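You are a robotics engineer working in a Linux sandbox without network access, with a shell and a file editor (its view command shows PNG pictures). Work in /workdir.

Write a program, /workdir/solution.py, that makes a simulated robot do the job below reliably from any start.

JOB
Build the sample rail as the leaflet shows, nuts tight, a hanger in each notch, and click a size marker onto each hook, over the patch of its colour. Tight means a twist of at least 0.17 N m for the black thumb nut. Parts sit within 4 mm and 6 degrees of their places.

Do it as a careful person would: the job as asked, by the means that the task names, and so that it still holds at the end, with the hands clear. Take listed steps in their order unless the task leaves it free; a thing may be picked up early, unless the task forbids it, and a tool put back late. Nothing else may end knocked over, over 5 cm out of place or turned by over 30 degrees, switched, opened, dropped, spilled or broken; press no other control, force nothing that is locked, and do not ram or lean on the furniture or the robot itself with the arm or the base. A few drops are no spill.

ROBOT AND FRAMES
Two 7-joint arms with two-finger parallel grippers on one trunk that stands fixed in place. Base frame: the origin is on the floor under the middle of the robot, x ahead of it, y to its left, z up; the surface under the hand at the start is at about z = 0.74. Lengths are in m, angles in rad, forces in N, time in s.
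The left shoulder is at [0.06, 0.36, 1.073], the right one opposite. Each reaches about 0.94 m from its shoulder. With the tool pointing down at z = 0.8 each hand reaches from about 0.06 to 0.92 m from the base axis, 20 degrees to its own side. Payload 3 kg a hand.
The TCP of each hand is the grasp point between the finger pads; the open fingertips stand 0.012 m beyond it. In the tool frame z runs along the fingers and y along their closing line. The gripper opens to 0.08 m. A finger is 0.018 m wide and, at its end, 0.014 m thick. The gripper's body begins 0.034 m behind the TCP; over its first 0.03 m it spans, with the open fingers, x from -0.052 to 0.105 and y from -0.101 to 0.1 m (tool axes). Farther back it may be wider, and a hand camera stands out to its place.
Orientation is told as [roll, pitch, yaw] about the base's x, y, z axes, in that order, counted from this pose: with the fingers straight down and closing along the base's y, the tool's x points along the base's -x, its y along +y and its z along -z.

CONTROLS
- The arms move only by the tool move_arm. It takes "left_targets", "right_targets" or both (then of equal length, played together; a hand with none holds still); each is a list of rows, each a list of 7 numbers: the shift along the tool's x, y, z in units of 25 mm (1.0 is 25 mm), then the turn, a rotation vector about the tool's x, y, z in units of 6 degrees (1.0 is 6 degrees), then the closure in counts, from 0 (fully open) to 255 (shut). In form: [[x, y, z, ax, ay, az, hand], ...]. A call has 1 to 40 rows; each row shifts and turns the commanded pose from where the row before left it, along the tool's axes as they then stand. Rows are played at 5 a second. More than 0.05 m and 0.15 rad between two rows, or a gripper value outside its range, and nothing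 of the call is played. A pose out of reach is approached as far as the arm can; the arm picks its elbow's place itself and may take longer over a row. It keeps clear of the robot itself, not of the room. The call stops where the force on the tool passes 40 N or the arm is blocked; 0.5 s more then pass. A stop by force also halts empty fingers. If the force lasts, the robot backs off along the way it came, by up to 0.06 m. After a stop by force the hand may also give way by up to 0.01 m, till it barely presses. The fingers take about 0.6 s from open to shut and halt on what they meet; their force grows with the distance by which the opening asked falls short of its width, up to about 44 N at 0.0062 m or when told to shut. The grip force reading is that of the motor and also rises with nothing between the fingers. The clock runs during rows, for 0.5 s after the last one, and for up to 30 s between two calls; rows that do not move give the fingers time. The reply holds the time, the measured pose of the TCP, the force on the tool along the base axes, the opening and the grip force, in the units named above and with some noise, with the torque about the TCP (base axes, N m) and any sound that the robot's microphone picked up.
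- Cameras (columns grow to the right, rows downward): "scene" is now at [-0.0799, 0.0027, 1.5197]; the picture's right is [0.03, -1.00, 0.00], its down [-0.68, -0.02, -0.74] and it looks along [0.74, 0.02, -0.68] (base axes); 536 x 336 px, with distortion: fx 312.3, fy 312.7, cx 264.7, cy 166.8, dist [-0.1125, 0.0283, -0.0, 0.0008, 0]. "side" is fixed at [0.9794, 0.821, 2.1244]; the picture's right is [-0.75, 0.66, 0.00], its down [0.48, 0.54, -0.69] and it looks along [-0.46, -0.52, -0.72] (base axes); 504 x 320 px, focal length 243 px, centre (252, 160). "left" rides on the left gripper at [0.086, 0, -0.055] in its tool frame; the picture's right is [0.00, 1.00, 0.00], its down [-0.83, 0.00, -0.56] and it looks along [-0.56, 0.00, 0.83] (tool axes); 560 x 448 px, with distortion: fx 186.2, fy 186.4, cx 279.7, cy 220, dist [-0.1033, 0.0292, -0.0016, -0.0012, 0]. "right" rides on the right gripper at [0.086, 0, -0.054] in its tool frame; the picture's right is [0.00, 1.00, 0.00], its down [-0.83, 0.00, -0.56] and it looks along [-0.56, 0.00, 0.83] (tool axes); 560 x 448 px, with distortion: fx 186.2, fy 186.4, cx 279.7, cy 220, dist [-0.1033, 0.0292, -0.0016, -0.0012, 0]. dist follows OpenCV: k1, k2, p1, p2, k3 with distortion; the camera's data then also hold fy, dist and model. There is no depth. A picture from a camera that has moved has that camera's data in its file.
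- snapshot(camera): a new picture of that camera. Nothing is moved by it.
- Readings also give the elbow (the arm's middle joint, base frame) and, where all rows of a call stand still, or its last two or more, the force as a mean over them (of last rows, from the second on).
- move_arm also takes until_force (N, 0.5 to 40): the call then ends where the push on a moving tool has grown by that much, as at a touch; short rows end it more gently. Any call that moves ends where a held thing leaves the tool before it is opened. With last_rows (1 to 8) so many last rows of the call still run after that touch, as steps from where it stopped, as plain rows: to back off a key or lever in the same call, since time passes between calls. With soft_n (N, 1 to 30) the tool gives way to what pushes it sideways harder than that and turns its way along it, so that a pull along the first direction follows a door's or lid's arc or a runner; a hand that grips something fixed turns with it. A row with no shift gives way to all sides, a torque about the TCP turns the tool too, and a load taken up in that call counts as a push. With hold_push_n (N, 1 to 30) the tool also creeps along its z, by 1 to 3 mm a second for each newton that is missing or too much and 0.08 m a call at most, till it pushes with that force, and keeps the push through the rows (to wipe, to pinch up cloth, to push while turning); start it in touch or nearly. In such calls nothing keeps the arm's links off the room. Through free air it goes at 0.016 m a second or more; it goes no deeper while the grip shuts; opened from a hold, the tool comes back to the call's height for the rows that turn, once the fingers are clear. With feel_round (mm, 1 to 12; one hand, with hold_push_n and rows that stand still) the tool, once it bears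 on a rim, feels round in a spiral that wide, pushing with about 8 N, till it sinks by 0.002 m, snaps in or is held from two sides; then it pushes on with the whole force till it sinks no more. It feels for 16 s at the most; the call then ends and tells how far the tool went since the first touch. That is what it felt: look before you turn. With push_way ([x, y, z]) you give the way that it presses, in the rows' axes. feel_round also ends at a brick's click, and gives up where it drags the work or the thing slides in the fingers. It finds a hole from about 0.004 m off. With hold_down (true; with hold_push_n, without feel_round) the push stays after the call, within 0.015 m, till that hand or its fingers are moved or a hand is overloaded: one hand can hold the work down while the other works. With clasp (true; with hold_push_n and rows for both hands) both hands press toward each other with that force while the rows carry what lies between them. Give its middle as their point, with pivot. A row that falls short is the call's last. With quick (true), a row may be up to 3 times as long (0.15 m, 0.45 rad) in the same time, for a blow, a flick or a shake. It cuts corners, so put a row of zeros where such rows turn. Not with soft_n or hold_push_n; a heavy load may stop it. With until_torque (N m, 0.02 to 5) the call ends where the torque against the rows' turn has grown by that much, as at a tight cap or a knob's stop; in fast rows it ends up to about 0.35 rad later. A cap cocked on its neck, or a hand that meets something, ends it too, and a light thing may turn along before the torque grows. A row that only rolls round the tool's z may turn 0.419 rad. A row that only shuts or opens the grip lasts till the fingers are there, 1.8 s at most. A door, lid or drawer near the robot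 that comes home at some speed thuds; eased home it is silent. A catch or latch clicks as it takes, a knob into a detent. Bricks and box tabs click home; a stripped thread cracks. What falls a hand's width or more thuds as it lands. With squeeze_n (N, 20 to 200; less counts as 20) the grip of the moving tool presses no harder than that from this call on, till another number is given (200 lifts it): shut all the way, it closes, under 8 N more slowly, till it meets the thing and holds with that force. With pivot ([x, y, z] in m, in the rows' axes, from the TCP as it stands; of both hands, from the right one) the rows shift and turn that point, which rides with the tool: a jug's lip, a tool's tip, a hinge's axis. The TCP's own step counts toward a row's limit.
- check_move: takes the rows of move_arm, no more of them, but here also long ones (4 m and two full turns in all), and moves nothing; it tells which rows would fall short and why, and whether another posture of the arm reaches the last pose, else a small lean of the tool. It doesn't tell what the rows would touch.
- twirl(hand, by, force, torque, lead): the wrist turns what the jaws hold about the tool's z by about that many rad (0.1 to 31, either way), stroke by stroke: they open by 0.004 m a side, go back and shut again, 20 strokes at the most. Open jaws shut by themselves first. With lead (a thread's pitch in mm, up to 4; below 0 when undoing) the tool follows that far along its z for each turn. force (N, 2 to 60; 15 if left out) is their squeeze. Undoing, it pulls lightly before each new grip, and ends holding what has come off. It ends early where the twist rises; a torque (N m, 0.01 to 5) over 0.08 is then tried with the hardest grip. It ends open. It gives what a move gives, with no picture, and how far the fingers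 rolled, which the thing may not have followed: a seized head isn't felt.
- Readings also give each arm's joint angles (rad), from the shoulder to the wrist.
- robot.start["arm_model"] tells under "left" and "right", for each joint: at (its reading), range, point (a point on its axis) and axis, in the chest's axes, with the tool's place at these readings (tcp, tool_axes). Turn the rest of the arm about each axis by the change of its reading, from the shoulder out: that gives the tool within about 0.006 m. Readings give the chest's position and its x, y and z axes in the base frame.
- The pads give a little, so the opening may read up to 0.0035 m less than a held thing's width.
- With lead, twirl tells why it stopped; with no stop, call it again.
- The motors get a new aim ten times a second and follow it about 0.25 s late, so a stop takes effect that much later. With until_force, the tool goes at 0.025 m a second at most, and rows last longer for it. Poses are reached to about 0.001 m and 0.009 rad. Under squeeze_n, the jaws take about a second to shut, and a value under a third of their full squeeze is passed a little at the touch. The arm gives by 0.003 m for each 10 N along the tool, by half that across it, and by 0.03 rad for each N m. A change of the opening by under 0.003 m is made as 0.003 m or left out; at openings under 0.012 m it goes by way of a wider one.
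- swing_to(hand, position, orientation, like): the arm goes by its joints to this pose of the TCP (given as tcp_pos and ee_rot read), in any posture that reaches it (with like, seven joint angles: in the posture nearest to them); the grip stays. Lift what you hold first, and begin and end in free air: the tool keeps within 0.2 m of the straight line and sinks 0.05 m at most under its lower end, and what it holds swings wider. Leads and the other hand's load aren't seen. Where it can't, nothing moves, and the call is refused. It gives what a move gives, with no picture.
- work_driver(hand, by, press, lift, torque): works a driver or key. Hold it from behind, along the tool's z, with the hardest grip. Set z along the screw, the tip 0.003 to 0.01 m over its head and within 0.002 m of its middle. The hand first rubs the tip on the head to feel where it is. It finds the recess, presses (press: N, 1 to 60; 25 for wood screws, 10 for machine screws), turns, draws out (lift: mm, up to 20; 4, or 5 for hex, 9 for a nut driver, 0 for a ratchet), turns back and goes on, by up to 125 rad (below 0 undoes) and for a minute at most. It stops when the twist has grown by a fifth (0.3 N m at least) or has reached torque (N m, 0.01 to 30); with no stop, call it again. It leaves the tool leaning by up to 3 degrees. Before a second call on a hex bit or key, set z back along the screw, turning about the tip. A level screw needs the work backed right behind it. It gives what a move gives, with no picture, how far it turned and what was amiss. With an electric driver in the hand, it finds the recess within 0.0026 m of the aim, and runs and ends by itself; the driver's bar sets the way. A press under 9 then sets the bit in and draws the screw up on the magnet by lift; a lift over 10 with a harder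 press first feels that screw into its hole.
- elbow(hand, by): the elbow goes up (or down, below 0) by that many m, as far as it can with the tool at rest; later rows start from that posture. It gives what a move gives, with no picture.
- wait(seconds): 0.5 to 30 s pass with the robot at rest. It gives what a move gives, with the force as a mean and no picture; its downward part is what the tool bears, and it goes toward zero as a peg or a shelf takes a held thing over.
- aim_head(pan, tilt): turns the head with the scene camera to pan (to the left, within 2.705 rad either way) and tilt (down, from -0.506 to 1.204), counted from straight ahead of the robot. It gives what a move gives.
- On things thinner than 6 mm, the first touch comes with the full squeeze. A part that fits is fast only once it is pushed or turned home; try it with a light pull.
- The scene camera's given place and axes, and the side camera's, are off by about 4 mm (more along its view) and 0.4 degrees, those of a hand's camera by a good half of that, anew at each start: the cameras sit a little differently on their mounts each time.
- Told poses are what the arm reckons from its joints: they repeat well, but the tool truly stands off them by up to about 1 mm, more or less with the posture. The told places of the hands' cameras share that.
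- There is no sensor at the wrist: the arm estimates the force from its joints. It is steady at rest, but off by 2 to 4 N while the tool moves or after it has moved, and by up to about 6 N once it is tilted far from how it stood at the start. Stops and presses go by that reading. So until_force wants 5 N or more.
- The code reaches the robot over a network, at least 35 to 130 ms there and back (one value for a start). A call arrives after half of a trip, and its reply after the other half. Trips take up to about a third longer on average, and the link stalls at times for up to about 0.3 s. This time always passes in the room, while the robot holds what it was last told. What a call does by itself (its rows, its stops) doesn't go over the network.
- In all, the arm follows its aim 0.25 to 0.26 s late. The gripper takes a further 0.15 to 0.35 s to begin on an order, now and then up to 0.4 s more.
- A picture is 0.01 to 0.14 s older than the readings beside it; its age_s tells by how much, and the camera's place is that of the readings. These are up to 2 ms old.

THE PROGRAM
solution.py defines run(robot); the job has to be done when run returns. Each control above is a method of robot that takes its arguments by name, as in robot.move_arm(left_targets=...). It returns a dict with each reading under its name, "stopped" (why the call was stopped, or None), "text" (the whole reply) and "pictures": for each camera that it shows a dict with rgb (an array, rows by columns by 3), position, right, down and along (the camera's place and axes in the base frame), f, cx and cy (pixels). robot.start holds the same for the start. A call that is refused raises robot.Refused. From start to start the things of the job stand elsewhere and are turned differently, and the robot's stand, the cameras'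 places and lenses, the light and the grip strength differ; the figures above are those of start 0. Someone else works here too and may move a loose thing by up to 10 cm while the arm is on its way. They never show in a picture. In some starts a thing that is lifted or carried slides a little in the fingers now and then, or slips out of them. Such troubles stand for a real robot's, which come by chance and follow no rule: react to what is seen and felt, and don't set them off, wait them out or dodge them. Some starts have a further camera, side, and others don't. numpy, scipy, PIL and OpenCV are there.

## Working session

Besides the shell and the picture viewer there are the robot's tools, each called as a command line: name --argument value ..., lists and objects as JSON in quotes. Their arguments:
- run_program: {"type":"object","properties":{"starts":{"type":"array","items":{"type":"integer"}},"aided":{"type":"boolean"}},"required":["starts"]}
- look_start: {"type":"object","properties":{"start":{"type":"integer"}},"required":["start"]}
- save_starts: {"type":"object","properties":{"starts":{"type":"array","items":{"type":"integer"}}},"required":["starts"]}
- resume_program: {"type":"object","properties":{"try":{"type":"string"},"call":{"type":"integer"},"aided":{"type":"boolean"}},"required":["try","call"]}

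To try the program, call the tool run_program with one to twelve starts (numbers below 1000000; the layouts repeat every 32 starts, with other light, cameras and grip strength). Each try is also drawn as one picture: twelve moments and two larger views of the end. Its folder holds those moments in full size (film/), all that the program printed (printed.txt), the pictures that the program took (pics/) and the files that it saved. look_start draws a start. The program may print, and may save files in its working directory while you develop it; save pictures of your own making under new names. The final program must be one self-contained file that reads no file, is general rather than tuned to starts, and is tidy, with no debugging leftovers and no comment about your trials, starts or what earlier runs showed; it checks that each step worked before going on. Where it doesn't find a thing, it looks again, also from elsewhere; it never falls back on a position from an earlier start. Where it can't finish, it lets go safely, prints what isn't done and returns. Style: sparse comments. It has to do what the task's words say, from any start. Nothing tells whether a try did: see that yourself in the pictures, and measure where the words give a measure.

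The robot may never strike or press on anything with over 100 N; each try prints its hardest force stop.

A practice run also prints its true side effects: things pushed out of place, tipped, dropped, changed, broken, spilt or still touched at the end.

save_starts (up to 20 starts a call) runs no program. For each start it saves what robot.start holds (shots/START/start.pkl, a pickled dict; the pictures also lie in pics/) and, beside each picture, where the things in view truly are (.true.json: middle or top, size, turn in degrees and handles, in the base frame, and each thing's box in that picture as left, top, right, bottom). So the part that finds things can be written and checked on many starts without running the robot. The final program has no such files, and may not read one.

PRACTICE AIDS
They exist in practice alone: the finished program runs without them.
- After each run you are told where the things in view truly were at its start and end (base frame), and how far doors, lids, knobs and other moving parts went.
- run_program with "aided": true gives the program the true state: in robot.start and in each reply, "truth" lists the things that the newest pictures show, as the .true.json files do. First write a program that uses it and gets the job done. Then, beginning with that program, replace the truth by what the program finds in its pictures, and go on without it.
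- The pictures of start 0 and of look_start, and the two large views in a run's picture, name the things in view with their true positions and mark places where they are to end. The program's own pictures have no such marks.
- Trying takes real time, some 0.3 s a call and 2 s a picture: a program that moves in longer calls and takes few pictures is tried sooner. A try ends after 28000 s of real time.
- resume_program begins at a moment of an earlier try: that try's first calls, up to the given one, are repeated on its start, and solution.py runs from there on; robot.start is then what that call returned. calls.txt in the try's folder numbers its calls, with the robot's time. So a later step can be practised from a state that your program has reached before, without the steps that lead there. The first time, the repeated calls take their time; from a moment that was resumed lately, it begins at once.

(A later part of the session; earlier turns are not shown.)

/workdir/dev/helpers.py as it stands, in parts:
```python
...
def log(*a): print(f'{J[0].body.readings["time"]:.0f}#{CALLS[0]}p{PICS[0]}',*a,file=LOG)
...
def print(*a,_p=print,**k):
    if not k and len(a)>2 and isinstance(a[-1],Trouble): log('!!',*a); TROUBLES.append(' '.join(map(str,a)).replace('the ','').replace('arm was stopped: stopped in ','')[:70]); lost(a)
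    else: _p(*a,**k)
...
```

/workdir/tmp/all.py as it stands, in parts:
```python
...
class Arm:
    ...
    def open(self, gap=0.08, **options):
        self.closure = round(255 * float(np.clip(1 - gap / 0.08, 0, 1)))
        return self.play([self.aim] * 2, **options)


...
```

run_program --starts '[96,101,130,131,132,134,135,136,137,138,140,141]' --aided true

```text
start 96: the program ran to its end; ended at 604 s after 326 calls; force stops 0; side effects: none; picture: runs/019_start96/film.png
truly, at the start (base frame, m): rail foot middle [0.762, 0.08, 0.759], turned 147.0 degrees; rail post middle [0.713, -0.25, 0.765], turned -90.0 degrees; rail post middle [0.713, -0.298, 0.765], turned -90.0 degrees; notched rail middle [0.731, -0.137, 0.749], turned -1.0 degrees; small hanger middle [0.734, 0.453, 0.812], turned 1.0 degrees; small hanger middle [0.734, 0.417, 0.812], turned 1.0 degrees; small hanger middle [0.735, 0.381, 0.812], turned 1.0 degrees; small hanger middle [0.736, 0.345, 0.812], turned 1.0 degrees; small hanger middle [0.737, 0.309, 0.812], turned 1.0 degrees; small hanger middle [0.738, 0.273, 0.812], turned 1.0 degrees; black thumb nut middle [0.832, -0.273, 0.754], turned -174.0 degrees; black thumb nut middle [0.85, -0.321, 0.754], turned -88.0 degrees; yellow size marker middle [0.897, -0.314, 0.756], turned 62.0 degrees; orange size marker middle [0.62, -0.355, 0.758], turned 0.0 degrees; red size marker middle [0.808, -0.382, 0.756], turned -32.0 degrees; purple size marker middle [0.68, -0.369, 0.756], turned -45.0 degrees
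truly, at the end (base frame, m): rail foot middle [0.703, 0.059, 0.759], turned 121.0 degrees; rail post middle [0.78, -0.068, 0.842], turned -148.0 degrees; rail post middle [0.626, 0.185, 0.842], turned 31.0 degrees; notched rail middle [0.731, -0.137, 0.749], turned -1.0 degrees; small hanger middle [0.734, 0.453, 0.812], turned 1.0 degrees; small hanger middle [0.734, 0.417, 0.812], turned 1.0 degrees; small hanger middle [0.735, 0.381, 0.812], turned 1.0 degrees; small hanger middle [0.736, 0.345, 0.812], turned 1.0 degrees; small hanger middle [0.737, 0.309, 0.812], turned 1.0 degrees; small hanger middle [0.738, 0.273, 0.812], turned 1.0 degrees; black thumb nut middle [0.832, -0.273, 0.754], turned -174.0 degrees; black thumb nut middle [0.85, -0.321, 0.754], turned -88.0 degrees; yellow size marker middle [0.897, -0.314, 0.756], turned 62.0 degrees; orange size marker middle [0.62, -0.355, 0.758], turned 0.0 degrees; red size marker middle [0.808, -0.382, 0.756], turned -32.0 degrees; purple size marker middle [0.68, -0.369, 0.756], turned -45.0 degrees
Not done: [('rail',)]
JUDGE ['nut[-203.0, 60.0, -175.0]a0t0', 'nut[-499.0, 60.0, -175.0]a0t0', 'rail[-182.0, 77.0, -169.0]a58t90', 'hanger0[265.0, -140.0, -60.0]a150t0'] {'pos': np.float64(1.2), 'ang': 1} ['rail - no grip will do', 'rail - no grip will do', 'rail - no grip will do', 'rail - no grip will do', 'rail - no grip will do']

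start 101: the program ran to its end; ended at 1891 s after 997 calls; force stops 0; side effects: rail marker3 on the floor; picture: runs/019_start101/film.png
truly, at the start (base frame, m): rail foot middle [0.796, 0.074, 0.759], turned -167.0 degrees; rail post middle [0.766, -0.179, 0.765], turned -99.0 degrees; rail post middle [0.759, -0.226, 0.765], turned -99.0 degrees; notched rail middle [0.816, -0.138, 0.765], turned -9.0 degrees; small hanger middle [0.82, 0.512, 0.812], turned -14.0 degrees; small hanger middle [0.811, 0.477, 0.812], turned -14.0 degrees; small hanger middle [0.802, 0.442, 0.812], turned -14.0 degrees; small hanger middle [0.794, 0.407, 0.812], turned -14.0 degrees; small hanger middle [0.785, 0.372, 0.812], turned -14.0 degrees; small hanger middle [0.776, 0.337, 0.812], turned -14.0 degrees; black thumb nut middle [0.894, -0.194, 0.754], turned -148.0 degrees; black thumb nut middle [0.882, -0.256, 0.754], turned 15.0 degrees; yellow size marker middle [0.827, -0.308, 0.756], turned 79.0 degrees; orange size marker middle [0.635, -0.239, 0.756], turned 57.0 degrees; red size marker middle [0.861, -0.324, 0.756], turned -92.0 degrees; purple size marker middle [0.712, -0.291, 0.756], turned 76.0 degrees
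truly, at the end (base frame, m): rail foot middle [0.682, 0.106, 0.759], turned -79.0 degrees; rail post middle [0.652, 0.252, 0.842], turned 11.0 degrees; rail post middle [0.711, -0.039, 0.842], turned 11.0 degrees; notched rail middle [0.682, 0.108, 0.918], turned 102.0 degrees; small hanger middle [0.66, 0.207, 0.872], turned 13.0 degrees; small hanger middle [0.669, 0.168, 0.872], turned 12.0 degrees; small hanger middle [0.678, 0.129, 0.872], turned 10.0 degrees; small hanger middle [0.686, 0.09, 0.872], turned 11.0 degrees; small hanger middle [0.694, 0.051, 0.872], turned 15.0 degrees; small hanger middle [0.702, 0.012, 0.872], turned 12.0 degrees; black thumb nut middle [0.652, 0.252, 0.929], turned -77.0 degrees; black thumb nut middle [0.711, -0.039, 0.929], turned 69.0 degrees; yellow size marker middle [0.66, 0.207, 0.94], turned -167.0 degrees; orange size marker middle [0.669, 0.168, 0.94], turned 12.0 degrees; red size marker middle [0.678, 0.129, 0.94], turned -170.0 degrees; purple size marker middle [0.741, -0.467, 0.01], turned 91.0 degrees
JUDGE ['hanger0[-3.0, -2.0, 0.0]a2t0', 'yellow[-3.0, -2.0, 0.0]a2t0', 'purple[554.0, -51.0, -930.0]a80t180', 'blue unseen'] {'pos': np.float64(3.9), 'ang': 4} ['marker yellow - there is no clear way for arm', 'marker red - right row 2 (right hand): arm was blocked (forearm on som', 'marker red - right row 2 (right hand): arm was blocked (forearm on som', 'marker purple - marker does not go onto its hook', 'marker purple - marker does not go onto its hook', 'marker purple - marker did not click']

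start 130: the program ran to its end; ended at 738 s after 352 calls; force stops 0; side effects: none; picture: runs/019_start130/film.png
truly, at the start (base frame, m): rail foot middle [0.72, 0.043, 0.759], turned -88.0 degrees; rail post middle [0.752, -0.25, 0.765], turned -92.0 degrees; rail post middle [0.75, -0.298, 0.765], turned -92.0 degrees; notched rail middle [0.795, -0.203, 0.765], turned -2.0 degrees; small hanger middle [0.829, 0.453, 0.812], turned -10.0 degrees; small hanger middle [0.822, 0.418, 0.812], turned -10.0 degrees; small hanger middle [0.816, 0.382, 0.812], turned -10.0 degrees; small hanger middle [0.809, 0.347, 0.812], turned -10.0 degrees; small hanger middle [0.803, 0.311, 0.812], turned -10.0 degrees; small hanger middle [0.797, 0.276, 0.812], turned -10.0 degrees; black thumb nut middle [0.904, -0.253, 0.754], turned 178.0 degrees; black thumb nut middle [0.807, -0.385, 0.754], turned -18.0 degrees; yellow size marker middle [0.8, -0.339, 0.756], turned -90.0 degrees; orange size marker middle [0.631, -0.303, 0.756], turned 37.0 degrees; red size marker middle [0.872, -0.359, 0.758], turned -2.0 degrees; purple size marker middle [0.768, -0.41, 0.75], turned -162.0 degrees
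truly, at the end (base frame, m): rail foot middle [0.669, 0.039, 0.759], turned -91.0 degrees; rail post middle [0.672, 0.187, 0.842], turned -1.0 degrees; rail post middle [0.666, -0.109, 0.842], turned -1.0 degrees; notched rail middle [0.801, -0.204, 0.765], turned -3.0 degrees; small hanger middle [0.829, 0.453, 0.812], turned -10.0 degrees; small hanger middle [0.822, 0.418, 0.812], turned -10.0 degrees; small hanger middle [0.816, 0.382, 0.812], turned -10.0 degrees; small hanger middle [0.809, 0.347, 0.812], turned -10.0 degrees; small hanger middle [0.803, 0.311, 0.812], turned -10.0 degrees; small hanger middle [0.797, 0.276, 0.812], turned -10.0 degrees; black thumb nut middle [0.904, -0.253, 0.754], turned 178.0 degrees; black thumb nut middle [0.807, -0.385, 0.754], turned -18.0 degrees; yellow size marker middle [0.8, -0.339, 0.756], turned -90.0 degrees; orange size marker middle [0.632, -0.303, 0.756], turned 37.0 degrees; red size marker middle [0.872, -0.359, 0.758], turned -2.0 degrees; purple size marker middle [0.768, -0.41, 0.75], turned -162.0 degrees
Not done: [('rail',)]
JUDGE ['nut[436.0, 240.0, -175.0]a0t0', 'nut[140.0, 240.0, -175.0]a0t0', 'rail[241.0, 136.0, -153.0]a88t0', 'hanger0[-139.0, 124.0, -60.0]a9t0'] {'pos': np.float64(0.4), 'ang': 0} ['rail - rail does not go onto studs', 'rail - no grip will do', 'rail - rail does not go onto studs', 'rail - rail does not go onto studs', 'rail - rail does not go onto studs']

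start 131: the program ran to its end; ended at 2174 s after 959 calls; force stops 0; side effects: none; picture: runs/019_start131/film.png
truly, at the start (base frame, m): rail foot middle [0.78, 0.029, 0.759], turned 147.0 degrees; rail post middle [0.763, -0.25, 0.765], turned -90.0 degrees; rail post middle [0.763, -0.298, 0.765], turned -90.0 degrees; notched rail middle [0.836, -0.199, 0.765], turned 0.0 degrees; small hanger middle [0.745, 0.435, 0.812], turned -1.0 degrees; small hanger middle [0.745, 0.399, 0.812], turned -1.0 degrees; small hanger middle [0.744, 0.363, 0.812], turned -1.0 degrees; small hanger middle [0.744, 0.327, 0.812], turned -1.0 degrees; small hanger middle [0.743, 0.291, 0.812], turned -1.0 degrees; small hanger middle [0.743, 0.255, 0.812], turned -1.0 degrees; black thumb nut middle [0.933, -0.383, 0.754], turned -8.0 degrees; black thumb nut middle [0.777, -0.335, 0.754], turned 94.0 degrees; yellow size marker middle [0.797, -0.38, 0.756], turned -110.0 degrees; orange size marker middle [0.616, -0.375, 0.75], turned -64.0 degrees; red size marker middle [0.886, -0.355, 0.758], turned 0.0 degrees; purple size marker middle [0.724, -0.355, 0.758], turned 0.0 degrees
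truly, at the end (base frame, m): rail foot middle [0.678, 0.025, 0.759], turned 93.0 degrees; rail post middle [0.686, -0.123, 0.842], turned 3.0 degrees; rail post middle [0.669, 0.173, 0.842], turned -87.0 degrees; notched rail middle [0.678, 0.025, 0.918], turned 94.0 degrees; small hanger middle [0.745, 0.435, 0.812], turned -1.0 degrees; small hanger middle [0.745, 0.399, 0.812], turned -1.0 degrees; small hanger middle [0.745, 0.363, 0.812], turned -1.0 degrees; small hanger middle [0.744, 0.327, 0.812], turned -1.0 degrees; small hanger middle [0.746, 0.282, 0.812], turned -1.0 degrees; small hanger middle [0.745, 0.191, 0.761], turned -1.0 degrees; black thumb nut middle [0.669, 0.174, 0.929], turned 72.0 degrees; black thumb nut middle [0.686, -0.123, 0.929], turned 171.0 degrees; yellow size marker middle [0.797, -0.38, 0.756], turned -110.0 degrees; orange size marker middle [0.616, -0.375, 0.75], turned -64.0 degrees; red size marker middle [0.886, -0.355, 0.758], turned 0.0 degrees; purple size marker middle [0.724, -0.355, 0.758], turned 0.0 degrees
JUDGE ['hanger0[262.0, -76.0, -111.0]a176t99', 'yellow[-311.0, -98.0, -184.0]a67t90', 'hanger1[222.0, -76.0, -111.0]a176t99', 'orange[-336.0, 83.0, -190.0]a67t180'] {'pos': np.float64(1.7), 'ang': 1} ['tight nut 2 - nut is not down on rail', 'hanger 0 - there is no clear way for arm', 'hanger 0 - there is no clear way for arm', 'hanger 0 - left row 3 (left hand): held thing left tool; commanded pos', 'hanger 0 - there is no clear way for arm', 'hanger 0 - hanger is not between pads']

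start 132: the program ran to its end; ended at 2320 s after 1081 calls; force stops 0; side effects: none; picture: runs/019_start132/film.png
truly, at the start (base frame, m): rail foot middle [0.739, -0.099, 0.759], turned 164.0 degrees; rail post middle [0.697, -0.351, 0.765], turned -87.0 degrees; rail post middle [0.699, -0.399, 0.765], turned -87.0 degrees; notched rail middle [0.736, -0.301, 0.765], turned 3.0 degrees; small hanger middle [0.745, 0.36, 0.812], turned 19.0 degrees; small hanger middle [0.757, 0.326, 0.812], turned 19.0 degrees; small hanger middle [0.769, 0.292, 0.812], turned 19.0 degrees; small hanger middle [0.78, 0.258, 0.812], turned 19.0 degrees; small hanger middle [0.792, 0.224, 0.812], turned 19.0 degrees; small hanger middle [0.804, 0.19, 0.812], turned 19.0 degrees; black thumb nut middle [0.867, -0.333, 0.754], turned -56.0 degrees; black thumb nut middle [0.83, -0.489, 0.748], turned 21.0 degrees; yellow size marker middle [0.771, -0.452, 0.758], turned 3.0 degrees; orange size marker middle [0.582, -0.395, 0.756], turned 125.0 degrees; red size marker middle [0.831, -0.391, 0.756], turned 27.0 degrees; purple size marker middle [0.63, -0.467, 0.756], turned -20.0 degrees
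truly, at the end (base frame, m): rail foot middle [0.623, -0.078, 0.759], turned 88.0 degrees; rail post middle [0.62, -0.226, 0.842], turned -2.0 degrees; rail post middle [0.627, 0.07, 0.842], turned -2.0 degrees; notched rail middle [0.623, -0.077, 0.918], turned 89.0 degrees; small hanger middle [0.745, 0.36, 0.812], turned 19.0 degrees; small hanger middle [0.757, 0.326, 0.812], turned 19.0 degrees; small hanger middle [0.769, 0.292, 0.812], turned 19.0 degrees; small hanger middle [0.781, 0.258, 0.812], turned 19.0 degrees; small hanger middle [0.793, 0.224, 0.812], turned 19.0 degrees; small hanger middle [0.822, 0.127, 0.756], turned 19.0 degrees; black thumb nut middle [0.62, -0.226, 0.929], turned 12.0 degrees; black thumb nut middle [0.627, 0.07, 0.929], turned 32.0 degrees; yellow size marker middle [0.771, -0.452, 0.758], turned 3.0 degrees; orange size marker middle [0.582, -0.395, 0.756], turned 125.0 degrees; red size marker middle [0.831, -0.391, 0.756], turned 27.0 degrees; purple size marker middle [0.63, -0.467, 0.756], turned -20.0 degrees
JUDGE ['hanger0[312.0, -192.0, -116.0]a159t103', 'yellow[-269.0, -161.0, -182.0]a5t0', 'hanger1[272.0, -192.0, -116.0]a159t103', 'orange[-258.0, 30.0, -184.0]a53t90'] {'pos': np.float64(2.2), 'ang': 1} ['nut 1 - right row 3 (right hand): held thing left tool; commanded pose', 'tight nut 1 - nut is not down on rail', 'tight nut 2 - nut is not down on rail', 'hanger 0 - there is no clear way for arm', 'hanger 0 - there is no clear way for arm', 'hanger 0 - something is in way to hanger']

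start 134: the program ran to its end; ended at 1624 s after 756 calls; force stops 0; side effects: none; picture: runs/019_start134/film.png
truly, at the start (base frame, m): rail foot middle [0.731, 0.046, 0.759], turned 52.0 degrees; rail post middle [0.713, -0.25, 0.765], turned -90.0 degrees; rail post middle [0.713, -0.298, 0.765], turned -90.0 degrees; notched rail middle [0.755, -0.202, 0.765], turned 0.0 degrees; small hanger middle [0.711, 0.468, 0.812], turned 3.0 degrees; small hanger middle [0.712, 0.432, 0.812], turned 3.0 degrees; small hanger middle [0.714, 0.396, 0.812], turned 3.0 degrees; small hanger middle [0.716, 0.361, 0.812], turned 3.0 degrees; small hanger middle [0.718, 0.325, 0.812], turned 3.0 degrees; small hanger middle [0.72, 0.289, 0.812], turned 3.0 degrees; black thumb nut middle [0.886, -0.255, 0.754], turned -75.0 degrees; black thumb nut middle [0.891, -0.362, 0.754], turned 30.0 degrees; yellow size marker middle [0.857, -0.313, 0.756], turned -111.0 degrees; orange size marker middle [0.607, -0.354, 0.756], turned -40.0 degrees; red size marker middle [0.836, -0.355, 0.758], turned 0.0 degrees; purple size marker middle [0.674, -0.355, 0.758], turned 0.0 degrees
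truly, at the end (base frame, m): rail foot middle [0.618, 0.076, 0.759], turned 91.0 degrees; rail post middle [0.622, -0.073, 0.842], turned 1.0 degrees; rail post middle [0.615, 0.224, 0.842], turned 1.0 degrees; notched rail middle [0.618, 0.076, 0.918], turned 92.0 degrees; small hanger middle [0.616, 0.178, 0.872], turned -178.0 degrees; small hanger middle [0.617, 0.134, 0.872], turned -178.0 degrees; small hanger middle [0.618, 0.096, 0.872], turned -178.0 degrees; small hanger middle [0.619, 0.057, 0.872], turned -178.0 degrees; small hanger middle [0.621, 0.016, 0.872], turned -179.0 degrees; small hanger middle [0.622, -0.024, 0.872], turned -179.0 degrees; black thumb nut middle [0.622, -0.073, 0.929], turned 0.0 degrees; black thumb nut middle [0.615, 0.225, 0.929], turned 116.0 degrees; yellow size marker middle [0.622, -0.024, 0.94], turned -179.0 degrees; orange size marker middle [0.621, 0.016, 0.94], turned 1.0 degrees; red size marker middle [0.62, 0.057, 0.94], turned 2.0 degrees; purple size marker middle [0.618, 0.096, 0.94], turned 2.0 degrees
JUDGE ['blue unseen', 'green unseen'] {'pos': np.float64(2.3), 'ang': 1} ['nut 1 - nut does not go onto its stud', 'tight nut 1 - nut is not down on rail', 'tight nut 2 - nut is not tight: arm has no room for strokes', 'hanger 4 - left row 3 (left hand): held thing left tool; commanded pos']

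start 135: the program ran to its end; ended at 1330 s after 658 calls; force stops 0; side effects: none; picture: runs/019_start135/film.png
truly, at the start (base frame, m): rail foot middle [0.751, 0.028, 0.759], turned 103.0 degrees; rail post middle [0.713, -0.25, 0.765], turned -90.0 degrees; rail post middle [0.713, -0.298, 0.765], turned -90.0 degrees; notched rail middle [0.755, -0.202, 0.765], turned 0.0 degrees; small hanger middle [0.766, 0.456, 0.812], turned -11.0 degrees; small hanger middle [0.759, 0.421, 0.812], turned -11.0 degrees; small hanger middle [0.752, 0.385, 0.812], turned -11.0 degrees; small hanger middle [0.746, 0.35, 0.812], turned -11.0 degrees; small hanger middle [0.739, 0.315, 0.812], turned -11.0 degrees; small hanger middle [0.732, 0.279, 0.812], turned -11.0 degrees; black thumb nut middle [0.861, -0.263, 0.754], turned 57.0 degrees; black thumb nut middle [0.668, -0.394, 0.748], turned -84.0 degrees; yellow size marker middle [0.782, -0.355, 0.758], turned 0.0 degrees; orange size marker middle [0.578, -0.376, 0.753], turned 47.0 degrees; red size marker middle [0.836, -0.355, 0.758], turned 0.0 degrees; purple size marker middle [0.832, -0.409, 0.75], turned -10.0 degrees
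truly, at the end (base frame, m): rail foot middle [0.619, 0.037, 0.759], turned 92.0 degrees; rail post middle [0.624, -0.111, 0.842], turned 1.0 degrees; rail post middle [0.615, 0.186, 0.842], turned 1.0 degrees; notched rail middle [0.619, 0.038, 0.918], turned 92.0 degrees; small hanger middle [0.615, 0.139, 0.872], turned -177.0 degrees; small hanger middle [0.617, 0.1, 0.872], turned -178.0 degrees; small hanger middle [0.619, 0.06, 0.872], turned -178.0 degrees; small hanger middle [0.621, 0.019, 0.872], turned -178.0 degrees; small hanger middle [0.622, -0.02, 0.872], turned -177.0 degrees; small hanger middle [0.624, -0.06, 0.872], turned -177.0 degrees; black thumb nut middle [0.624, -0.111, 0.929], turned 130.0 degrees; black thumb nut middle [0.615, 0.186, 0.929], turned 77.0 degrees; yellow size marker middle [0.624, -0.06, 0.94], turned 3.0 degrees; orange size marker middle [0.622, -0.02, 0.94], turned -177.0 degrees; red size marker middle [0.621, 0.019, 0.94], turned 2.0 degrees; purple size marker middle [0.619, 0.06, 0.94], turned -178.0 degrees
JUDGE ['blue unseen', 'green unseen'] {'pos': np.float64(3.3), 'ang': 1} ['tight nut 1 - nut is not down on rail']

start 136: the program ran to its end; ended at 1789 s after 870 calls; force stops 0; side effects: none; picture: runs/019_start136/film.png
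truly, at the start (base frame, m): rail foot middle [0.758, 0.012, 0.759], turned 38.0 degrees; rail post middle [0.713, -0.25, 0.765], turned -90.0 degrees; rail post middle [0.713, -0.298, 0.765], turned -90.0 degrees; notched rail middle [0.755, -0.202, 0.765], turned 0.0 degrees; small hanger middle [0.759, 0.462, 0.812], turned -6.0 degrees; small hanger middle [0.755, 0.426, 0.812], turned -6.0 degrees; small hanger middle [0.751, 0.39, 0.812], turned -6.0 degrees; small hanger middle [0.747, 0.354, 0.812], turned -6.0 degrees; small hanger middle [0.743, 0.319, 0.812], turned -6.0 degrees; small hanger middle [0.739, 0.283, 0.812], turned -6.0 degrees; black thumb nut middle [0.865, -0.248, 0.754], turned 180.0 degrees; black thumb nut middle [0.865, -0.302, 0.754], turned 180.0 degrees; yellow size marker middle [0.797, -0.335, 0.756], turned -104.0 degrees; orange size marker middle [0.585, -0.377, 0.754], turned 123.0 degrees; red size marker middle [0.765, -0.396, 0.753], turned 82.0 degrees; purple size marker middle [0.649, -0.395, 0.753], turned 52.0 degrees
truly, at the end (base frame, m): rail foot middle [0.621, 0.041, 0.759], turned 93.0 degrees; rail post middle [0.629, -0.106, 0.842], turned 3.0 degrees; rail post middle [0.613, 0.189, 0.842], turned 3.0 degrees; notched rail middle [0.622, 0.042, 0.918], turned 93.0 degrees; small hanger middle [0.617, 0.141, 0.872], turned -177.0 degrees; small hanger middle [0.619, 0.1, 0.872], turned -176.0 degrees; small hanger middle [0.622, 0.062, 0.872], turned -177.0 degrees; small hanger middle [0.624, 0.022, 0.872], turned -177.0 degrees; small hanger middle [0.626, -0.017, 0.872], turned -177.0 degrees; small hanger middle [0.628, -0.059, 0.872], turned -177.0 degrees; black thumb nut middle [0.629, -0.106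, 0.929], turned -78.0 degrees; black thumb nut middle [0.613, 0.189, 0.929], turned -90.0 degrees; yellow size marker middle [0.628, -0.059, 0.94], turned 3.0 degrees; orange size marker middle [0.626, -0.017, 0.94], turned -177.0 degrees; red size marker middle [0.624, 0.022, 0.94], turned -177.0 degrees; purple size marker middle [0.622, 0.062, 0.94], turned -177.0 degrees
JUDGE ['blue unseen', 'green unseen'] {'pos': np.float64(2.7), 'ang': 1} ['tight nut 1 - nut is not down on rail', 'tight nut 2 - nut is not down on rail', 'marker orange - right row 7 (right hand): arm was blocked; commanded p', 'marker orange - right row 7 (right hand): arm was blocked (forearm on ', 'marker orange - marker does not go onto its hook']

start 137: the program ran to its end; ended at 2519 s after 1226 calls; force stops 0; side effects: none; picture: runs/019_start137/film.png
truly, at the start (base frame, m): rail foot middle [0.748, -0.033, 0.759], turned -177.0 degrees; rail post middle [0.728, -0.243, 0.765], turned -96.0 degrees; rail post middle [0.723, -0.291, 0.765], turned -96.0 degrees; notched rail middle [0.775, -0.2, 0.765], turned -6.0 degrees; small hanger middle [0.702, 0.468, 0.812], turned 12.0 degrees; small hanger middle [0.71, 0.433, 0.812], turned 12.0 degrees; small hanger middle [0.717, 0.398, 0.812], turned 12.0 degrees; small hanger middle [0.725, 0.363, 0.812], turned 12.0 degrees; small hanger middle [0.733, 0.328, 0.812], turned 12.0 degrees; small hanger middle [0.741, 0.293, 0.812], turned 12.0 degrees; black thumb nut middle [0.879, -0.258, 0.754], turned 174.0 degrees; black thumb nut middle [0.874, -0.311, 0.754], turned 174.0 degrees; yellow size marker middle [0.664, -0.325, 0.756], turned 29.0 degrees; orange size marker middle [0.587, -0.323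, 0.753], turned 153.0 degrees; red size marker middle [0.839, -0.361, 0.758], turned -6.0 degrees; purple size marker middle [0.857, -0.391, 0.756], turned 169.0 degrees
truly, at the end (base frame, m): rail foot middle [0.621, 0.043, 0.759], turned 88.0 degrees; rail post middle [0.617, -0.105, 0.842], turned -2.0 degrees; rail post middle [0.626, 0.191, 0.842], turned -94.0 degrees; notched rail middle [0.623, 0.044, 0.918], turned 88.0 degrees; small hanger middle [0.626, 0.143, 0.872], turned 178.0 degrees; small hanger middle [0.625, 0.103, 0.872], turned 179.0 degrees; small hanger middle [0.623, 0.063, 0.872], turned 178.0 degrees; small hanger middle [0.622, 0.022, 0.872], turned 179.0 degrees; small hanger middle [0.621, -0.016, 0.872], turned 179.0 degrees; small hanger middle [0.62, -0.054, 0.872], turned 179.0 degrees; black thumb nut middle [0.617, -0.105, 0.929], turned -147.0 degrees; black thumb nut middle [0.626, 0.191, 0.929], turned -111.0 degrees; yellow size marker middle [0.62, -0.054, 0.94], turned -1.0 degrees; orange size marker middle [0.621, -0.016, 0.94], turned 179.0 degrees; red size marker middle [0.622, 0.022, 0.94], turned -1.0 degrees; purple size marker middle [0.627, -0.278, 0.756], turned 180.0 degrees
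JUDGE ['purple[-341.0, -17.0, -184.0]a2t90', 'blue unseen', 'green unseen'] {'pos': np.float64(3.9), 'ang': 2} ['tight nut 1 - nut is not down on rail', 'marker purple - marker does not come to stand upright', 'marker purple - marker does not come to stand upright', 'marker purple - marker does not come to stand upright', 'marker purple - marker does not come to stand upright', 'marker purple - marker does not come to stand upright']

start 138: the program ran to its end; ended at 1993 s after 1099 calls; force stops 0; side effects: none; picture: runs/019_start138/film.png
truly, at the start (base frame, m): rail foot middle [0.689, -0.063, 0.759], turned -104.0 degrees; rail post middle [0.713, -0.35, 0.765], turned -90.0 degrees; rail post middle [0.713, -0.398, 0.765], turned -90.0 degrees; notched rail middle [0.755, -0.302, 0.765], turned 0.0 degrees; small hanger middle [0.712, 0.37, 0.812], turned 3.0 degrees; small hanger middle [0.714, 0.334, 0.812], turned 3.0 degrees; small hanger middle [0.715, 0.298, 0.812], turned 3.0 degrees; small hanger middle [0.717, 0.262, 0.812], turned 3.0 degrees; small hanger middle [0.719, 0.226, 0.812], turned 3.0 degrees; small hanger middle [0.72, 0.19, 0.812], turned 3.0 degrees; black thumb nut middle [0.865, -0.348, 0.754], turned 180.0 degrees; black thumb nut middle [0.844, -0.391, 0.754], turned 9.0 degrees; yellow size marker middle [0.643, -0.492, 0.754], turned 118.0 degrees; orange size marker middle [0.578, -0.382, 0.753], turned 135.0 degrees; red size marker middle [0.879, -0.472, 0.756], turned 42.0 degrees; purple size marker middle [0.694, -0.5, 0.752], turned 80.0 degrees
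truly, at the end (base frame, m): rail foot middle [0.646, -0.03, 0.759], turned -81.0 degrees; rail post middle [0.624, 0.116, 0.842], turned 7.0 degrees; rail post middle [0.668, -0.176, 0.842], turned 9.0 degrees; notched rail middle [0.647, -0.029, 0.918], turned 99.0 degrees; small hanger middle [0.632, 0.071, 0.872], turned 9.0 degrees; small hanger middle [0.638, 0.03, 0.872], turned 9.0 degrees; small hanger middle [0.644, -0.009, 0.872], turned 9.0 degrees; small hanger middle [0.65, -0.049, 0.872], turned 11.0 degrees; small hanger middle [0.656, -0.087, 0.872], turned 11.0 degrees; small hanger middle [0.662, -0.126, 0.872], turned 12.0 degrees; black thumb nut middle [0.624, 0.116, 0.929], turned -95.0 degrees; black thumb nut middle [0.875, -0.398, 0.754], turned 143.0 degrees; yellow size marker middle [0.632, 0.071, 0.94], turned -171.0 degrees; orange size marker middle [0.638, 0.03, 0.94], turned -171.0 degrees; red size marker middle [0.644, -0.009, 0.94], turned 9.0 degrees; purple size marker middle [0.65, -0.049, 0.94], turned -169.0 degrees
JUDGE ['nut[-296.0, 1.0, 0.0]a0t0', 'blue unseen', 'green unseen'] {'pos': np.float64(2.8), 'ang': 3} ['post 2 - post does not enter its socket', 'nut 2 - right row 1 (right hand): held thing left tool; commanded pose', 'nut 2 - no grip will do', 'nut 2 - no grip will do', 'nut 2 - no grip will do', 'nut 2 - no grip will do']

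start 140: the program ran to its end; ended at 2508 s after 1318 calls; force stops 0; side effects: none; picture: runs/019_start140/film.png
truly, at the start (base frame, m): rail foot middle [0.727, 0.081, 0.759], turned -106.0 degrees; rail post middle [0.713, -0.2, 0.765], turned -90.0 degrees; rail post middle [0.713, -0.248, 0.765], turned -90.0 degrees; notched rail middle [0.755, -0.152, 0.765], turned 0.0 degrees; small hanger middle [0.744, 0.512, 0.812], turned -12.0 degrees; small hanger middle [0.737, 0.477, 0.812], turned -12.0 degrees; small hanger middle [0.729, 0.442, 0.812], turned -12.0 degrees; small hanger middle [0.722, 0.406, 0.812], turned -12.0 degrees; small hanger middle [0.715, 0.371, 0.812], turned -12.0 degrees; small hanger middle [0.707, 0.336, 0.812], turned -12.0 degrees; black thumb nut middle [0.865, -0.198, 0.754], turned 180.0 degrees; black thumb nut middle [0.882, -0.267, 0.754], turned -98.0 degrees; yellow size marker middle [0.756, -0.347, 0.753], turned 115.0 degrees; orange size marker middle [0.601, -0.334, 0.756], turned -28.0 degrees; red size marker middle [0.816, -0.32, 0.756], turned 159.0 degrees; purple size marker middle [0.888, -0.32, 0.756], turned -85.0 degrees
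truly, at the end (base frame, m): rail foot middle [0.646, 0.085, 0.759], turned -78.0 degrees; rail post middle [0.614, 0.23, 0.842], turned 12.0 degrees; rail post middle [0.677, -0.059, 0.842], turned 12.0 degrees; notched rail middle [0.646, 0.087, 0.918], turned 103.0 degrees; small hanger middle [0.623, 0.185, 0.872], turned 13.0 degrees; small hanger middle [0.632, 0.146, 0.872], turned 13.0 degrees; small hanger middle [0.64, 0.107, 0.872], turned 13.0 degrees; small hanger middle [0.649, 0.069, 0.872], turned 13.0 degrees; small hanger middle [0.658, 0.03, 0.872], turned 13.0 degrees; small hanger middle [0.667, -0.009, 0.872], turned 13.0 degrees; black thumb nut middle [0.614, 0.23, 0.929], turned -88.0 degrees; black thumb nut middle [0.677, -0.059, 0.929], turned -26.0 degrees; yellow size marker middle [0.623, 0.185, 0.94], turned -167.0 degrees; orange size marker middle [0.632, 0.146, 0.94], turned 13.0 degrees; red size marker middle [0.708, -0.191, 0.756], turned -180.0 degrees; purple size marker middle [0.649, 0.069, 0.94], turned -168.0 degrees
JUDGE ['red[303.0, 3.0, -184.0]a12t90', 'blue unseen', 'green unseen'] {'pos': np.float64(3.8), 'ang': 1} ['tight nut 1 - nut is not down on rail', 'marker red - marker does not come to stand upright', 'marker red - marker does not come to stand upright', 'marker red - marker does not come to stand upright', 'marker red - marker does not come to stand upright', 'marker red - marker does not come to stand upright']

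start 141: the program ran to its end; ended at 564 s after 272 calls; force stops 0; side effects: none; picture: runs/019_start141/film.png
truly, at the start (base frame, m): rail foot middle [0.758, 0.043, 0.759], turned 125.0 degrees; rail post middle [0.717, -0.252, 0.765], turned -87.0 degrees; rail post middle [0.72, -0.3, 0.765], turned -87.0 degrees; notched rail middle [0.757, -0.202, 0.765], turned 3.0 degrees; small hanger middle [0.743, 0.461, 0.812], turned 17.0 degrees; small hanger middle [0.754, 0.427, 0.812], turned 17.0 degrees; small hanger middle [0.764, 0.392, 0.812], turned 17.0 degrees; small hanger middle [0.775, 0.358, 0.812], turned 17.0 degrees; small hanger middle [0.785, 0.324, 0.812], turned 17.0 degrees; small hanger middle [0.796, 0.289, 0.812], turned 17.0 degrees; black thumb nut middle [0.869, -0.243, 0.754], turned -177.0 degrees; black thumb nut middle [0.851, -0.301, 0.754], turned -35.0 degrees; yellow size marker middle [0.791, -0.354, 0.758], turned 3.0 degrees; orange size marker middle [0.582, -0.261, 0.753], turned 55.0 degrees; red size marker middle [0.845, -0.351, 0.758], turned 3.0 degrees; purple size marker middle [0.732, -0.353, 0.756], turned -128.0 degrees
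truly, at the end (base frame, m): rail foot middle [0.617, 0.008, 0.759], turned 88.0 degrees; rail post middle [0.61, -0.14, 0.842], turned -2.0 degrees; rail post middle [0.722, -0.302, 0.765], turned -87.0 degrees; notched rail middle [0.757, -0.202, 0.765], turned 3.0 degrees; small hanger middle [0.743, 0.461, 0.812], turned 17.0 degrees; small hanger middle [0.754, 0.427, 0.812], turned 17.0 degrees; small hanger middle [0.764, 0.392, 0.812], turned 17.0 degrees; small hanger middle [0.775, 0.358, 0.812], turned 17.0 degrees; small hanger middle [0.785, 0.324, 0.812], turned 17.0 degrees; small hanger middle [0.796, 0.289, 0.812], turned 17.0 degrees; black thumb nut middle [0.869, -0.243, 0.754], turned -177.0 degrees; black thumb nut middle [0.851, -0.301, 0.754], turned -35.0 degrees; yellow size marker middle [0.791, -0.354, 0.758], turned 3.0 degrees; orange size marker middle [0.582, -0.261, 0.753], turned 55.0 degrees; red size marker middle [0.845, -0.351, 0.758], turned 3.0 degrees; purple size marker middle [0.732, -0.353, 0.756], turned -128.0 degrees
Not done: [('post', 2)]
JUDGE ['nut[-94.0, -261.0, -175.0]a0t0', 'post[-296.0, 2.0, 0.0]a0t0', 'nut[-390.0, -261.0, -175.0]a0t0', 'rail[-205.0, -147.0, -153.0]a85t0'] {'pos': np.float64(1.8), 'ang': 0} ['post 2 - right arm was stopped: out of reach', 'post 2 - right arm was stopped: out of reach', 'post 2 - right arm was stopped: out of reach', 'post 2 - right arm was stopped: out of reach', 'post 2 - right arm was stopped: out of reach']
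```

```bash
cd /workdir
grep -h "DROP" runs/019*/log.txt | cut -c1-420; grep -c "swing" runs/019*/log.txt | tr '\n' ' '; echo; grep -B7 -A1 "DROP" runs/019_start134/log.txt | cut -c1-200
```

```text
1115#452p104   DROP hanger from [746.1, 255.8, 862.8] [0.0, 0.0, -0.6] at [745.2, 255.5, 887.6] [0.1, -0.0, -0.4] truth [([745, 435, 812], -1.0, 0), ([745, 399, 812], -1.0, 0), ([744, 363, 812], -1.0, 0), ([744, 327, 812], -1.0, 0), ([744, 291, 812], -1.0, 0), ([747, 256, 812], -1.0, 0)]
278#165p42   DROP nut from [865.9, -333.1, 754.0] [0.0, -0.0, -0.0] at [865.9, -333.5, 779.6] [-0.1, -0.0, -0.0] truth [([866, -334, 754], -61.0, 0), ([830, -489, 748], 21.0, 21)]
1113#419p102   DROP hanger from [711.3, 432.4, 863.8] [0.1, -0.0, 2.8] at [711.2, 432.4, 888.8] [0.0, -0.0, 3.0] truth [([711, 468, 812], 3.0, 0), ([712, 432, 813], 3.0, 0), ([616, 96, 873], -179.0, 0), ([617, 56, 873], -179.0, 1), ([618, 15, 873], -178.0, 1), ([619, -24, 873], -179.0, 1)]
595#234p60   DROP nut from [843.4, -391.3, 754.0] [-0.0, -0.0, 0.0] at [844.7, -390.7, 793.1] [0.2, 0.2, 0.1] truth [([628, 88, 929], -101.0, 0), ([875, -398, 754], 143.0, 180)]
1465#763p191   DROP red from [625.4, -443.7, 756.0] [-90.0, 0.0, -179.9] at [675.2, -367.0, 932.4] [-49.0, 24.8, -130.3] truth [([783, -363, 756], 41.0, 90)]
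1710#917p230   DROP purple from [620.1, -462.9, 758.0] [0.0, -0.0, 89.8] at [628.0, -356.5, 947.0] [0.5, 0.2, 115.3] truth [([624, -402, 758], 107.0, 0)]
1805#972p245   DROP blue from [895.3, -425.1, 756.0] [-90.0, 0.0, 121.4] at [647.6, -244.2, 929.7] [-90.3, -5.2, -136.1] truth []
runs/019_start101/log.txt:0 runs/019_start130/log.txt:0 runs/019_start131/log.txt:8 runs/019_start132/log.txt:8 runs/019_start134/log.txt:1 runs/019_start135/log.txt:0 runs/019_start136/log.txt:1 runs/019_start137/log.txt:1 runs/019_start138/log.txt:1 runs/019_start140/log.txt:4 runs/019_start141/log.txt:5 runs/019_start96/log.txt:0 
1096#409p100   refine 1 s0.77  hanger [617, 95, 872] err[0.6, -0.8, -0.6] y-179.0 t0.4 /y-179 t0
1098#410p100 == hanger 4 cpu95 [1.2, 0.2]
1098#410p100   choose [0. 1. 0.] tilt0 l[712, 433, 874] lean[0, 0] spin3 -> l[615, 136, 941] lean[0, 0] spin-179 cpu0.1
1105#413p101   refine 1 s0.80  hanger [711, 432, 812] err[-0.7, 0.5, 0.3] y2.8 t0.1 /y3 t0
1109#416p101   grasp gap6.3 41.9 l[711, 433, 874] lean[0, 0] spin3
1110#417p101    ['stopped in row 3 (left hand): the held thing left the tool; the commanded pose is now the measured one'] [[-0.2, 0.5, 1.6]]
1110#417p101 !! hanger 4 - the left arm was stopped: stopped in row 3 (left hand): the held thing left the tool; the commanded pose is now the measured one
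1113#419p102   DROP hanger from [711.3, 432.4, 863.8] [0.1, -0.0, 2.8] at [711.2, 432.4, 888.8] [0.0, -0.0, 3.0] truth [([711, 468, 812], 3.0, 0), ([712, 432, 813], 3.0, 0), ([616, 96, 873], -179.0, 0
1134#433p107 survey 0.545 foot[618, 74, 760] leaf[1024, 46, 870] boar[753, -280, 748] rack[714, 379, 744] hang[711, 432, 812] hang[710, 469, 812] yell[852, -311, 760] oran[606, -352, 760] red[833, -35
```

```bash
cd /workdir && sed -n '/== rail/,$p' runs/019_start130/log.txt | head -32 | cut -c1-330
```

```text
167#93p23 == rail cpu25 [-0.1, 0.5]
180#98p25   refit 2 s0.62  post [672, 187, 842] err[-0.2, 0.2, -0.4] y-92.0 t0.2 /y-1 t0
186#102p27   refit 2 s0.66  post [665, -109, 841] err[-0.6, 0.4, -0.8] y-91.6 t0.3 /y-1 t0
192#106p29   refit 2 s0.72  rail [794, -203, 765] err[-1.3, -0.1, 0.0] y178.2 t0.0 /y-2 t0
192#106p29   choose [-0. -1. -0.] tilt0 r[774, -202, 771] lean[0, 0] spin-2 -> r[668, 20, 924] lean[0, 0] spin89 cpu0.1
195#109p30   refine 3 s0.73  rail [794, -203, 765] err[-1.5, -0.1, 0.0] y178.2 t0.0 /y-2 t0
200#112p30   grasp gap8.5 31.5 r[774, -203, 771] lean[0, 0] spin-2
205#115p31   hold gap8.5 d[1.3, 0.1, -2.3][0.0, 2.4, 0.2] rail [668, 38, 965] err[-0.5, -2.5, 1.5] y-91.8 t2.1 /y88 t0 | before [-0.4, -1.2, -0.0]
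209#119p31    ["stopped in row 3 (right hand): the force on the tool changed by as much as was asked; the commanded pose now lies on the row's line, as far along as the tool got"] [[1.8, 0.6, 2.4]]
226#120p31 move_arm ['time: 226.5', 'left_tcp_pos: [0.4497, 0.4994, 1.0808]', 'left_ft_force: [-0.2, -1.1, 1.4]', 'left_mean force: [-1.4, -1.55, 1.82]', 'left_wrist_torque: [0.23, 0.06, -0.17]', 'left_finger_gap: 0.0449', 'left_gripper_force: 0.1', 'right_tcp_pos: [0.6676, 0.0215, 0.9501]', 'right_ft_force: [2.4, 1.0, 8.5]', 'r
228#121p31    ["stopped in row 3 (right hand): the force on the tool changed by as much as was asked; the commanded pose now lies on the row's line, as far along as the tool got"] [[2.6, -0.6, 1.4]]
228#121p31   lower False [-0.5  1.1 27.8] [ 2.6 -0.6  1.4] [ 0.11  0.22 -0.19]
229#123p32   hold gap8.5 d[0.8, 0.1, -1.0][0.0, 1.6, 0.0] rail [667, 39, 964] err[-0.9, -3.4, 2.2] y-91.3 t1.5 /y89 t0 | before [-0.8, -2.6, 1.8]
233#128p32    ["stopped in row 3 (right hand): the force on the tool changed by as much as was asked; the commanded pose now lies on the row's line, as far along as the tool got"] [[1.6, -0.1, 1.8]]
251#129p32 move_arm ['time: 250.7', 'left_tcp_pos: [0.4497, 0.4994, 1.0808]', 'left_ft_force: [-0.3, -0.7, 2.6]', 'left_mean force: [-1.6, -0.63, 2.31]', 'left_wrist_torque: [0.12, -0.01, -0.21]', 'left_finger_gap: 0.0449', 'left_gripper_force: 0.2', 'right_tcp_pos: [0.6681, 0.0219, 0.9501]', 'right_ft_force: [2.0, -0.3, 8.4]', 
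252#130p32    ["stopped in row 3 (right hand): the force on the tool changed by as much as was asked; the commanded pose now lies on the row's line, as far along as the tool got"] [[1.4, 0.9, 2.5]]
252#130p32   lower False [-0.7  0.  28.7] [1.4 0.9 2.5] [-0.17  0.1  -0.07]
252#130p32 !! rail - the rail does not go onto the studs
259#133p33   hold gap8.5 d[-0.1, 0.0, 0.4][-0.0, 0.3, -0.1] rail [792, -203, 793] err[-3.9, 0.2, 2.4] y178.4 t0.4 /y-1 t0 | before [-4.0, 0.1, 2.9]
285#150p38 survey 0.597 foot[668, 40, 760] leaf[1085, -16, 870] boar[792, -282, 748] rack[811, 365, 744] hang[796, 276, 812] hang[803, 311, 812] hang[809, 347, 811] hang[816, 382, 811] hang[821, 417, 813] hang[827, 453, 812] rail[796, -204, 763] yell[797, -334, 759] oran[631, -304, 756] red[871, -360, 759] purp[767, -410, 751] b
313#154p40   refit 2 s0.61  post [672, 187, 841] err[-0.1, -0.0, -0.9] y-91.8 t0.1 /y-1 t0
319#158p42   refit 2 s0.65  post [666, -109, 841] err[-0.3, -0.1, -1.4] y-92.9 t0.3 /y-1 t0
324#162p44   refit 2 s0.52  rail [796, -204, 765] err[-0.6, 0.4, 0.0] y177.7 t180.0 /y-2 t0
324#162p44 !! rail - no grip will do
346#176p49 survey 0.597 foot[668, 40, 760] leaf[1085, -16, 870] boar[792, -282, 748] rack[811, 365, 744] hang[796, 276, 812] hang[802, 311, 812] hang[809, 347, 812] hang[816, 382, 811] hang[822, 417, 811] hang[828, 453, 812] rail[796, -204, 765] oran[631, -303, 757] red[871, -360, 759] purp[767, -410, 751] blue[924, -361, 760] g
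375#189p55 survey 0.597 foot[668, 40, 760] leaf[1085, -16, 870] boar[792, -282, 748] rack[811, 365, 744] hang[797, 276, 812] hang[803, 311, 812] hang[809, 347, 811] hang[816, 382, 811] hang[822, 417, 811] hang[827, 453, 812] rail[796, -204, 765] yell[795, -339, 765] oran[631, -303, 761] red[869, -359, 762] purp[766, -409, 754] b
402#193p57   refit 2 s0.61  post [672, 187, 841] err[-0.3, -0.2, -0.7] y-91.8 t0.2 /y-1 t0
408#197p59   refit 2 s0.64  post [666, -109, 841] err[-0.4, -0.4, -1.4] y-93.4 t0.5 /y-1 t0
413#201p61   refit 2 s0.73  rail [795, -203, 765] err[-1.6, 0.8, 0.0] y177.9 t0.0 /y-2 t0
413#201p61   choose [-0. -1. -0.] tilt0 r[815, -204, 771] lean[0, 0] spin-2 -> r[669, 59, 924] lean[0, 0] spin89 cpu0.1
417#204p62   refine 3 s0.74  rail [795, -203, 765] err[-1.6, 0.8, 0.0] y177.9 t0.0 /y-2 t0
421#207p62   grasp gap8.5 30.7 r[815, -204, 772] lean[0, 0] spin-2
```

```bash
cd /workdir && grep -h "move_arm \[" runs/019_start130/log.txt | head -1 | sed 's/.*right_tcp_pos/right_tcp_pos/' | cut -c1-900; cat > dev/st.py <<'E'
"""error statistics from the logs: st.py RUNPREFIX"""
import sys,glob,re,numpy as np,collections
np.set_printoptions(precision=1,suppress=True,linewidth=170)
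D=collections.defaultdict(list)
for f in sorted(glob.glob(f'/workdir/runs/{sys.argv[1]}*/log.txt')):
    for l in open(f):
        m=re.search(r'(refit \d|refine \d|hold) .*?(\w+) \[(\d+), (-?\d+), (\d+)\] err(\[.*?\])',l)
        if not m: continue
        e=np.array(eval(m[6])); n=m[2] if m[2] in('post','rail','nut','hanger','foot') else 'marker'
        if np.abs(e).max()>8: continue
        hi=int(m[5])>(835 if n=='hanger' else 800)
        D[n,m[1],'high' if hi else 'low'].append(e)
        b=re.search(r'before (\[.*?\])',l)
        if b and ',' in b[1] and len(eval(b[1]))==3 and np.abs(eval(b[1])).max()<9: D[n,'hold-before','high' if hi else 'low'].append(eval(b[1]))
for k in sorted(D):
    e=np.array(D[k])
    if len(e)>4: print(*k,len(e),'mean',e.mean(0),'sd',e.std(0),'max',np.abs(e).max(0))
E
python dev/st.py 019
```

```text
right_tcp_pos: [0.6676, 0.0215, 0.9501]', 'right_ft_force: [2.4, 1.0, 8.5]', 'right_mean force: [1.27, 0.0, 7.85]', 'right_wrist_torque: [-0.04, 0.14, -0.1]', 'right_finger_gap: 0.0085', 'right_gripper_force: 30.9', "right joints allow a turn about the tool's z of: [3.142, -2.967]", 'the right tool went since the first touch: [-0.0009, 0.0003, 0.0]'] None
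foot refine 1 low 122 mean [-0.4 -0.5  0.9] sd [1.1 1.4 0.6] max [4.9 3.6 2.5]
foot refit 2 low 29 mean [-0.7 -0.3  0.5] sd [0.9 0.9 0. ] max [2.9 1.8 0.5]
hanger hold high 57 mean [ 0.  -0.1  2.3] sd [1.3 0.6 1.3] max [4.5 1.3 7.1]
hanger hold-before high 57 mean [ 0.1 -0.1  0.2] sd [1.5 0.7 2.2] max [5.2 1.7 8.6]
hanger refine 1 high 84 mean [ 0.1 -0.1  0.4] sd [1.3 1.1 0.8] max [7.7 7.5 1.8]
hanger refine 1 low 59 mean [-1.1  0.   0.1] sd [0.8 0.9 0.7] max [4.  2.5 2.2]
marker hold high 31 mean [ 0.2  0.5 -0.1] sd [0.5 0.6 0.5] max [1.1 2.2 1.1]
marker hold low 98 mean [ 0.1 -0.7 -0.2] sd [0.5 1.  0.9] max [1.9 2.2 2.9]
marker hold-before high 31 mean [-0.2  0.  -0.2] sd [0.5 0.5 0.4] max [1.8 1.  1. ]
marker hold-before low 98 mean [-0.3 -0.7 -0.1] sd [0.5 1.  1. ] max [1.8 2.2 3.6]
marker refine 1 high 25 mean [ 0.5  0.7 -1.1] sd [0.7 0.9 0.4] max [1.6 2.2 2. ]
marker refine 3 low 35 mean [-0.6 -0.1  0. ] sd [0.5 0.6 0.4] max [1.6 1.6 2.2]
marker refine 4 low 89 mean [-0.4  0.1 -0.1] sd [0.6 0.4 0.2] max [1.6 1.3 1. ]
marker refit 2 low 142 mean [-0.6  0.  -0. ] sd [0.5 0.5 0.4] max [2.4 1.4 3.2]
marker refit 3 low 97 mean [-0.3 -0.  -0. ] sd [0.5 0.5 0.2] max [1.3 1.7 1.2]
nut hold high 19 mean [-0.2 -1.3  0.5] sd [0.5 0.9 0.7] max [1.9 3.8 1.6]
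nut hold-before high 19 mean [-0.2 -1.1 -0.1] sd [0.5 0.7 0.6] max [1.7 3.  0.9]
nut refine 1 high 43 mean [ 0.  -0.2  0.8] sd [1.3 1.2 1.7] max [3.9 3.4 4.8]
nut refine 3 low 20 mean [-1.  -0.2 -0. ] sd [0.5 0.6 0.1] max [1.9 1.4 0.5]
nut refit 2 high 27 mean [-0.   0.1 -0.7] sd [0.5 0.5 0.5] max [1.2 1.1 1.3]
nut refit 2 low 28 mean [-0.8 -0.3 -0.6] sd [0.5 0.6 1.4] max [1.8 1.6 4.2]
post hold high 26 mean [-0.1  0.4 -0.4] sd [0.5 1.  0.8] max [1.2 3.1 2.3]
post hold low 6 mean [-1.1  0.1 -0.8] sd [0.6 0.2 0.3] max [2.2 0.3 1.1]
post hold-before high 26 mean [ 0.   0.2 -0.4] sd [0.5 1.4 0.6] max [1.3 4.4 2. ]
post hold-before low 6 mean [-1.   0.1 -1. ] sd [0.5 0.2 1.6] max [1.9 0.4 4.4]
post refine 1 high 23 mean [ 0.  -0.1 -0.2] sd [0.6 1.  0.4] max [1.6 2.2 1. ]
post refine 3 low 29 mean [-0.5 -0.3  0. ] sd [0.5 0.6 0. ] max [1.4 1.4 0. ]
post refit 2 high 62 mean [ 0.  -0.3 -1. ] sd [0.5 0.7 0.6] max [1.5 1.7 2.4]
post refit 2 low 29 mean [-0.5 -0.4  0. ] sd [0.5 0.5 0. ] max [1.5 1.3 0. ]
rail hold high 18 mean [-0.3 -1.8  3. ] sd [0.4 1.2 0.7] max [1.  3.7 4.2]
rail hold-before high 18 mean [-0.3 -1.5  0.4] sd [0.4 0.9 0.8] max [0.9 3.1 2. ]
rail refine 1 high 51 mean [-0.1 -0.2  0.8] sd [0.6 1.1 0.6] max [1.4 2.8 2.2]
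rail refine 3 low 13 mean [-1.3 -0.   0. ] sd [0.7 0.7 0. ] max [2.4 1.2 0. ]
rail refit 2 high 67 mean [-0.3  0.5  0.1] sd [0.5 0.9 0.7] max [2.2 3.7 2.7]
rail refit 2 low 19 mean [-1.1 -0.4  0. ] sd [0.6 0.8 0. ] max [2.3 1.3 0. ]
```

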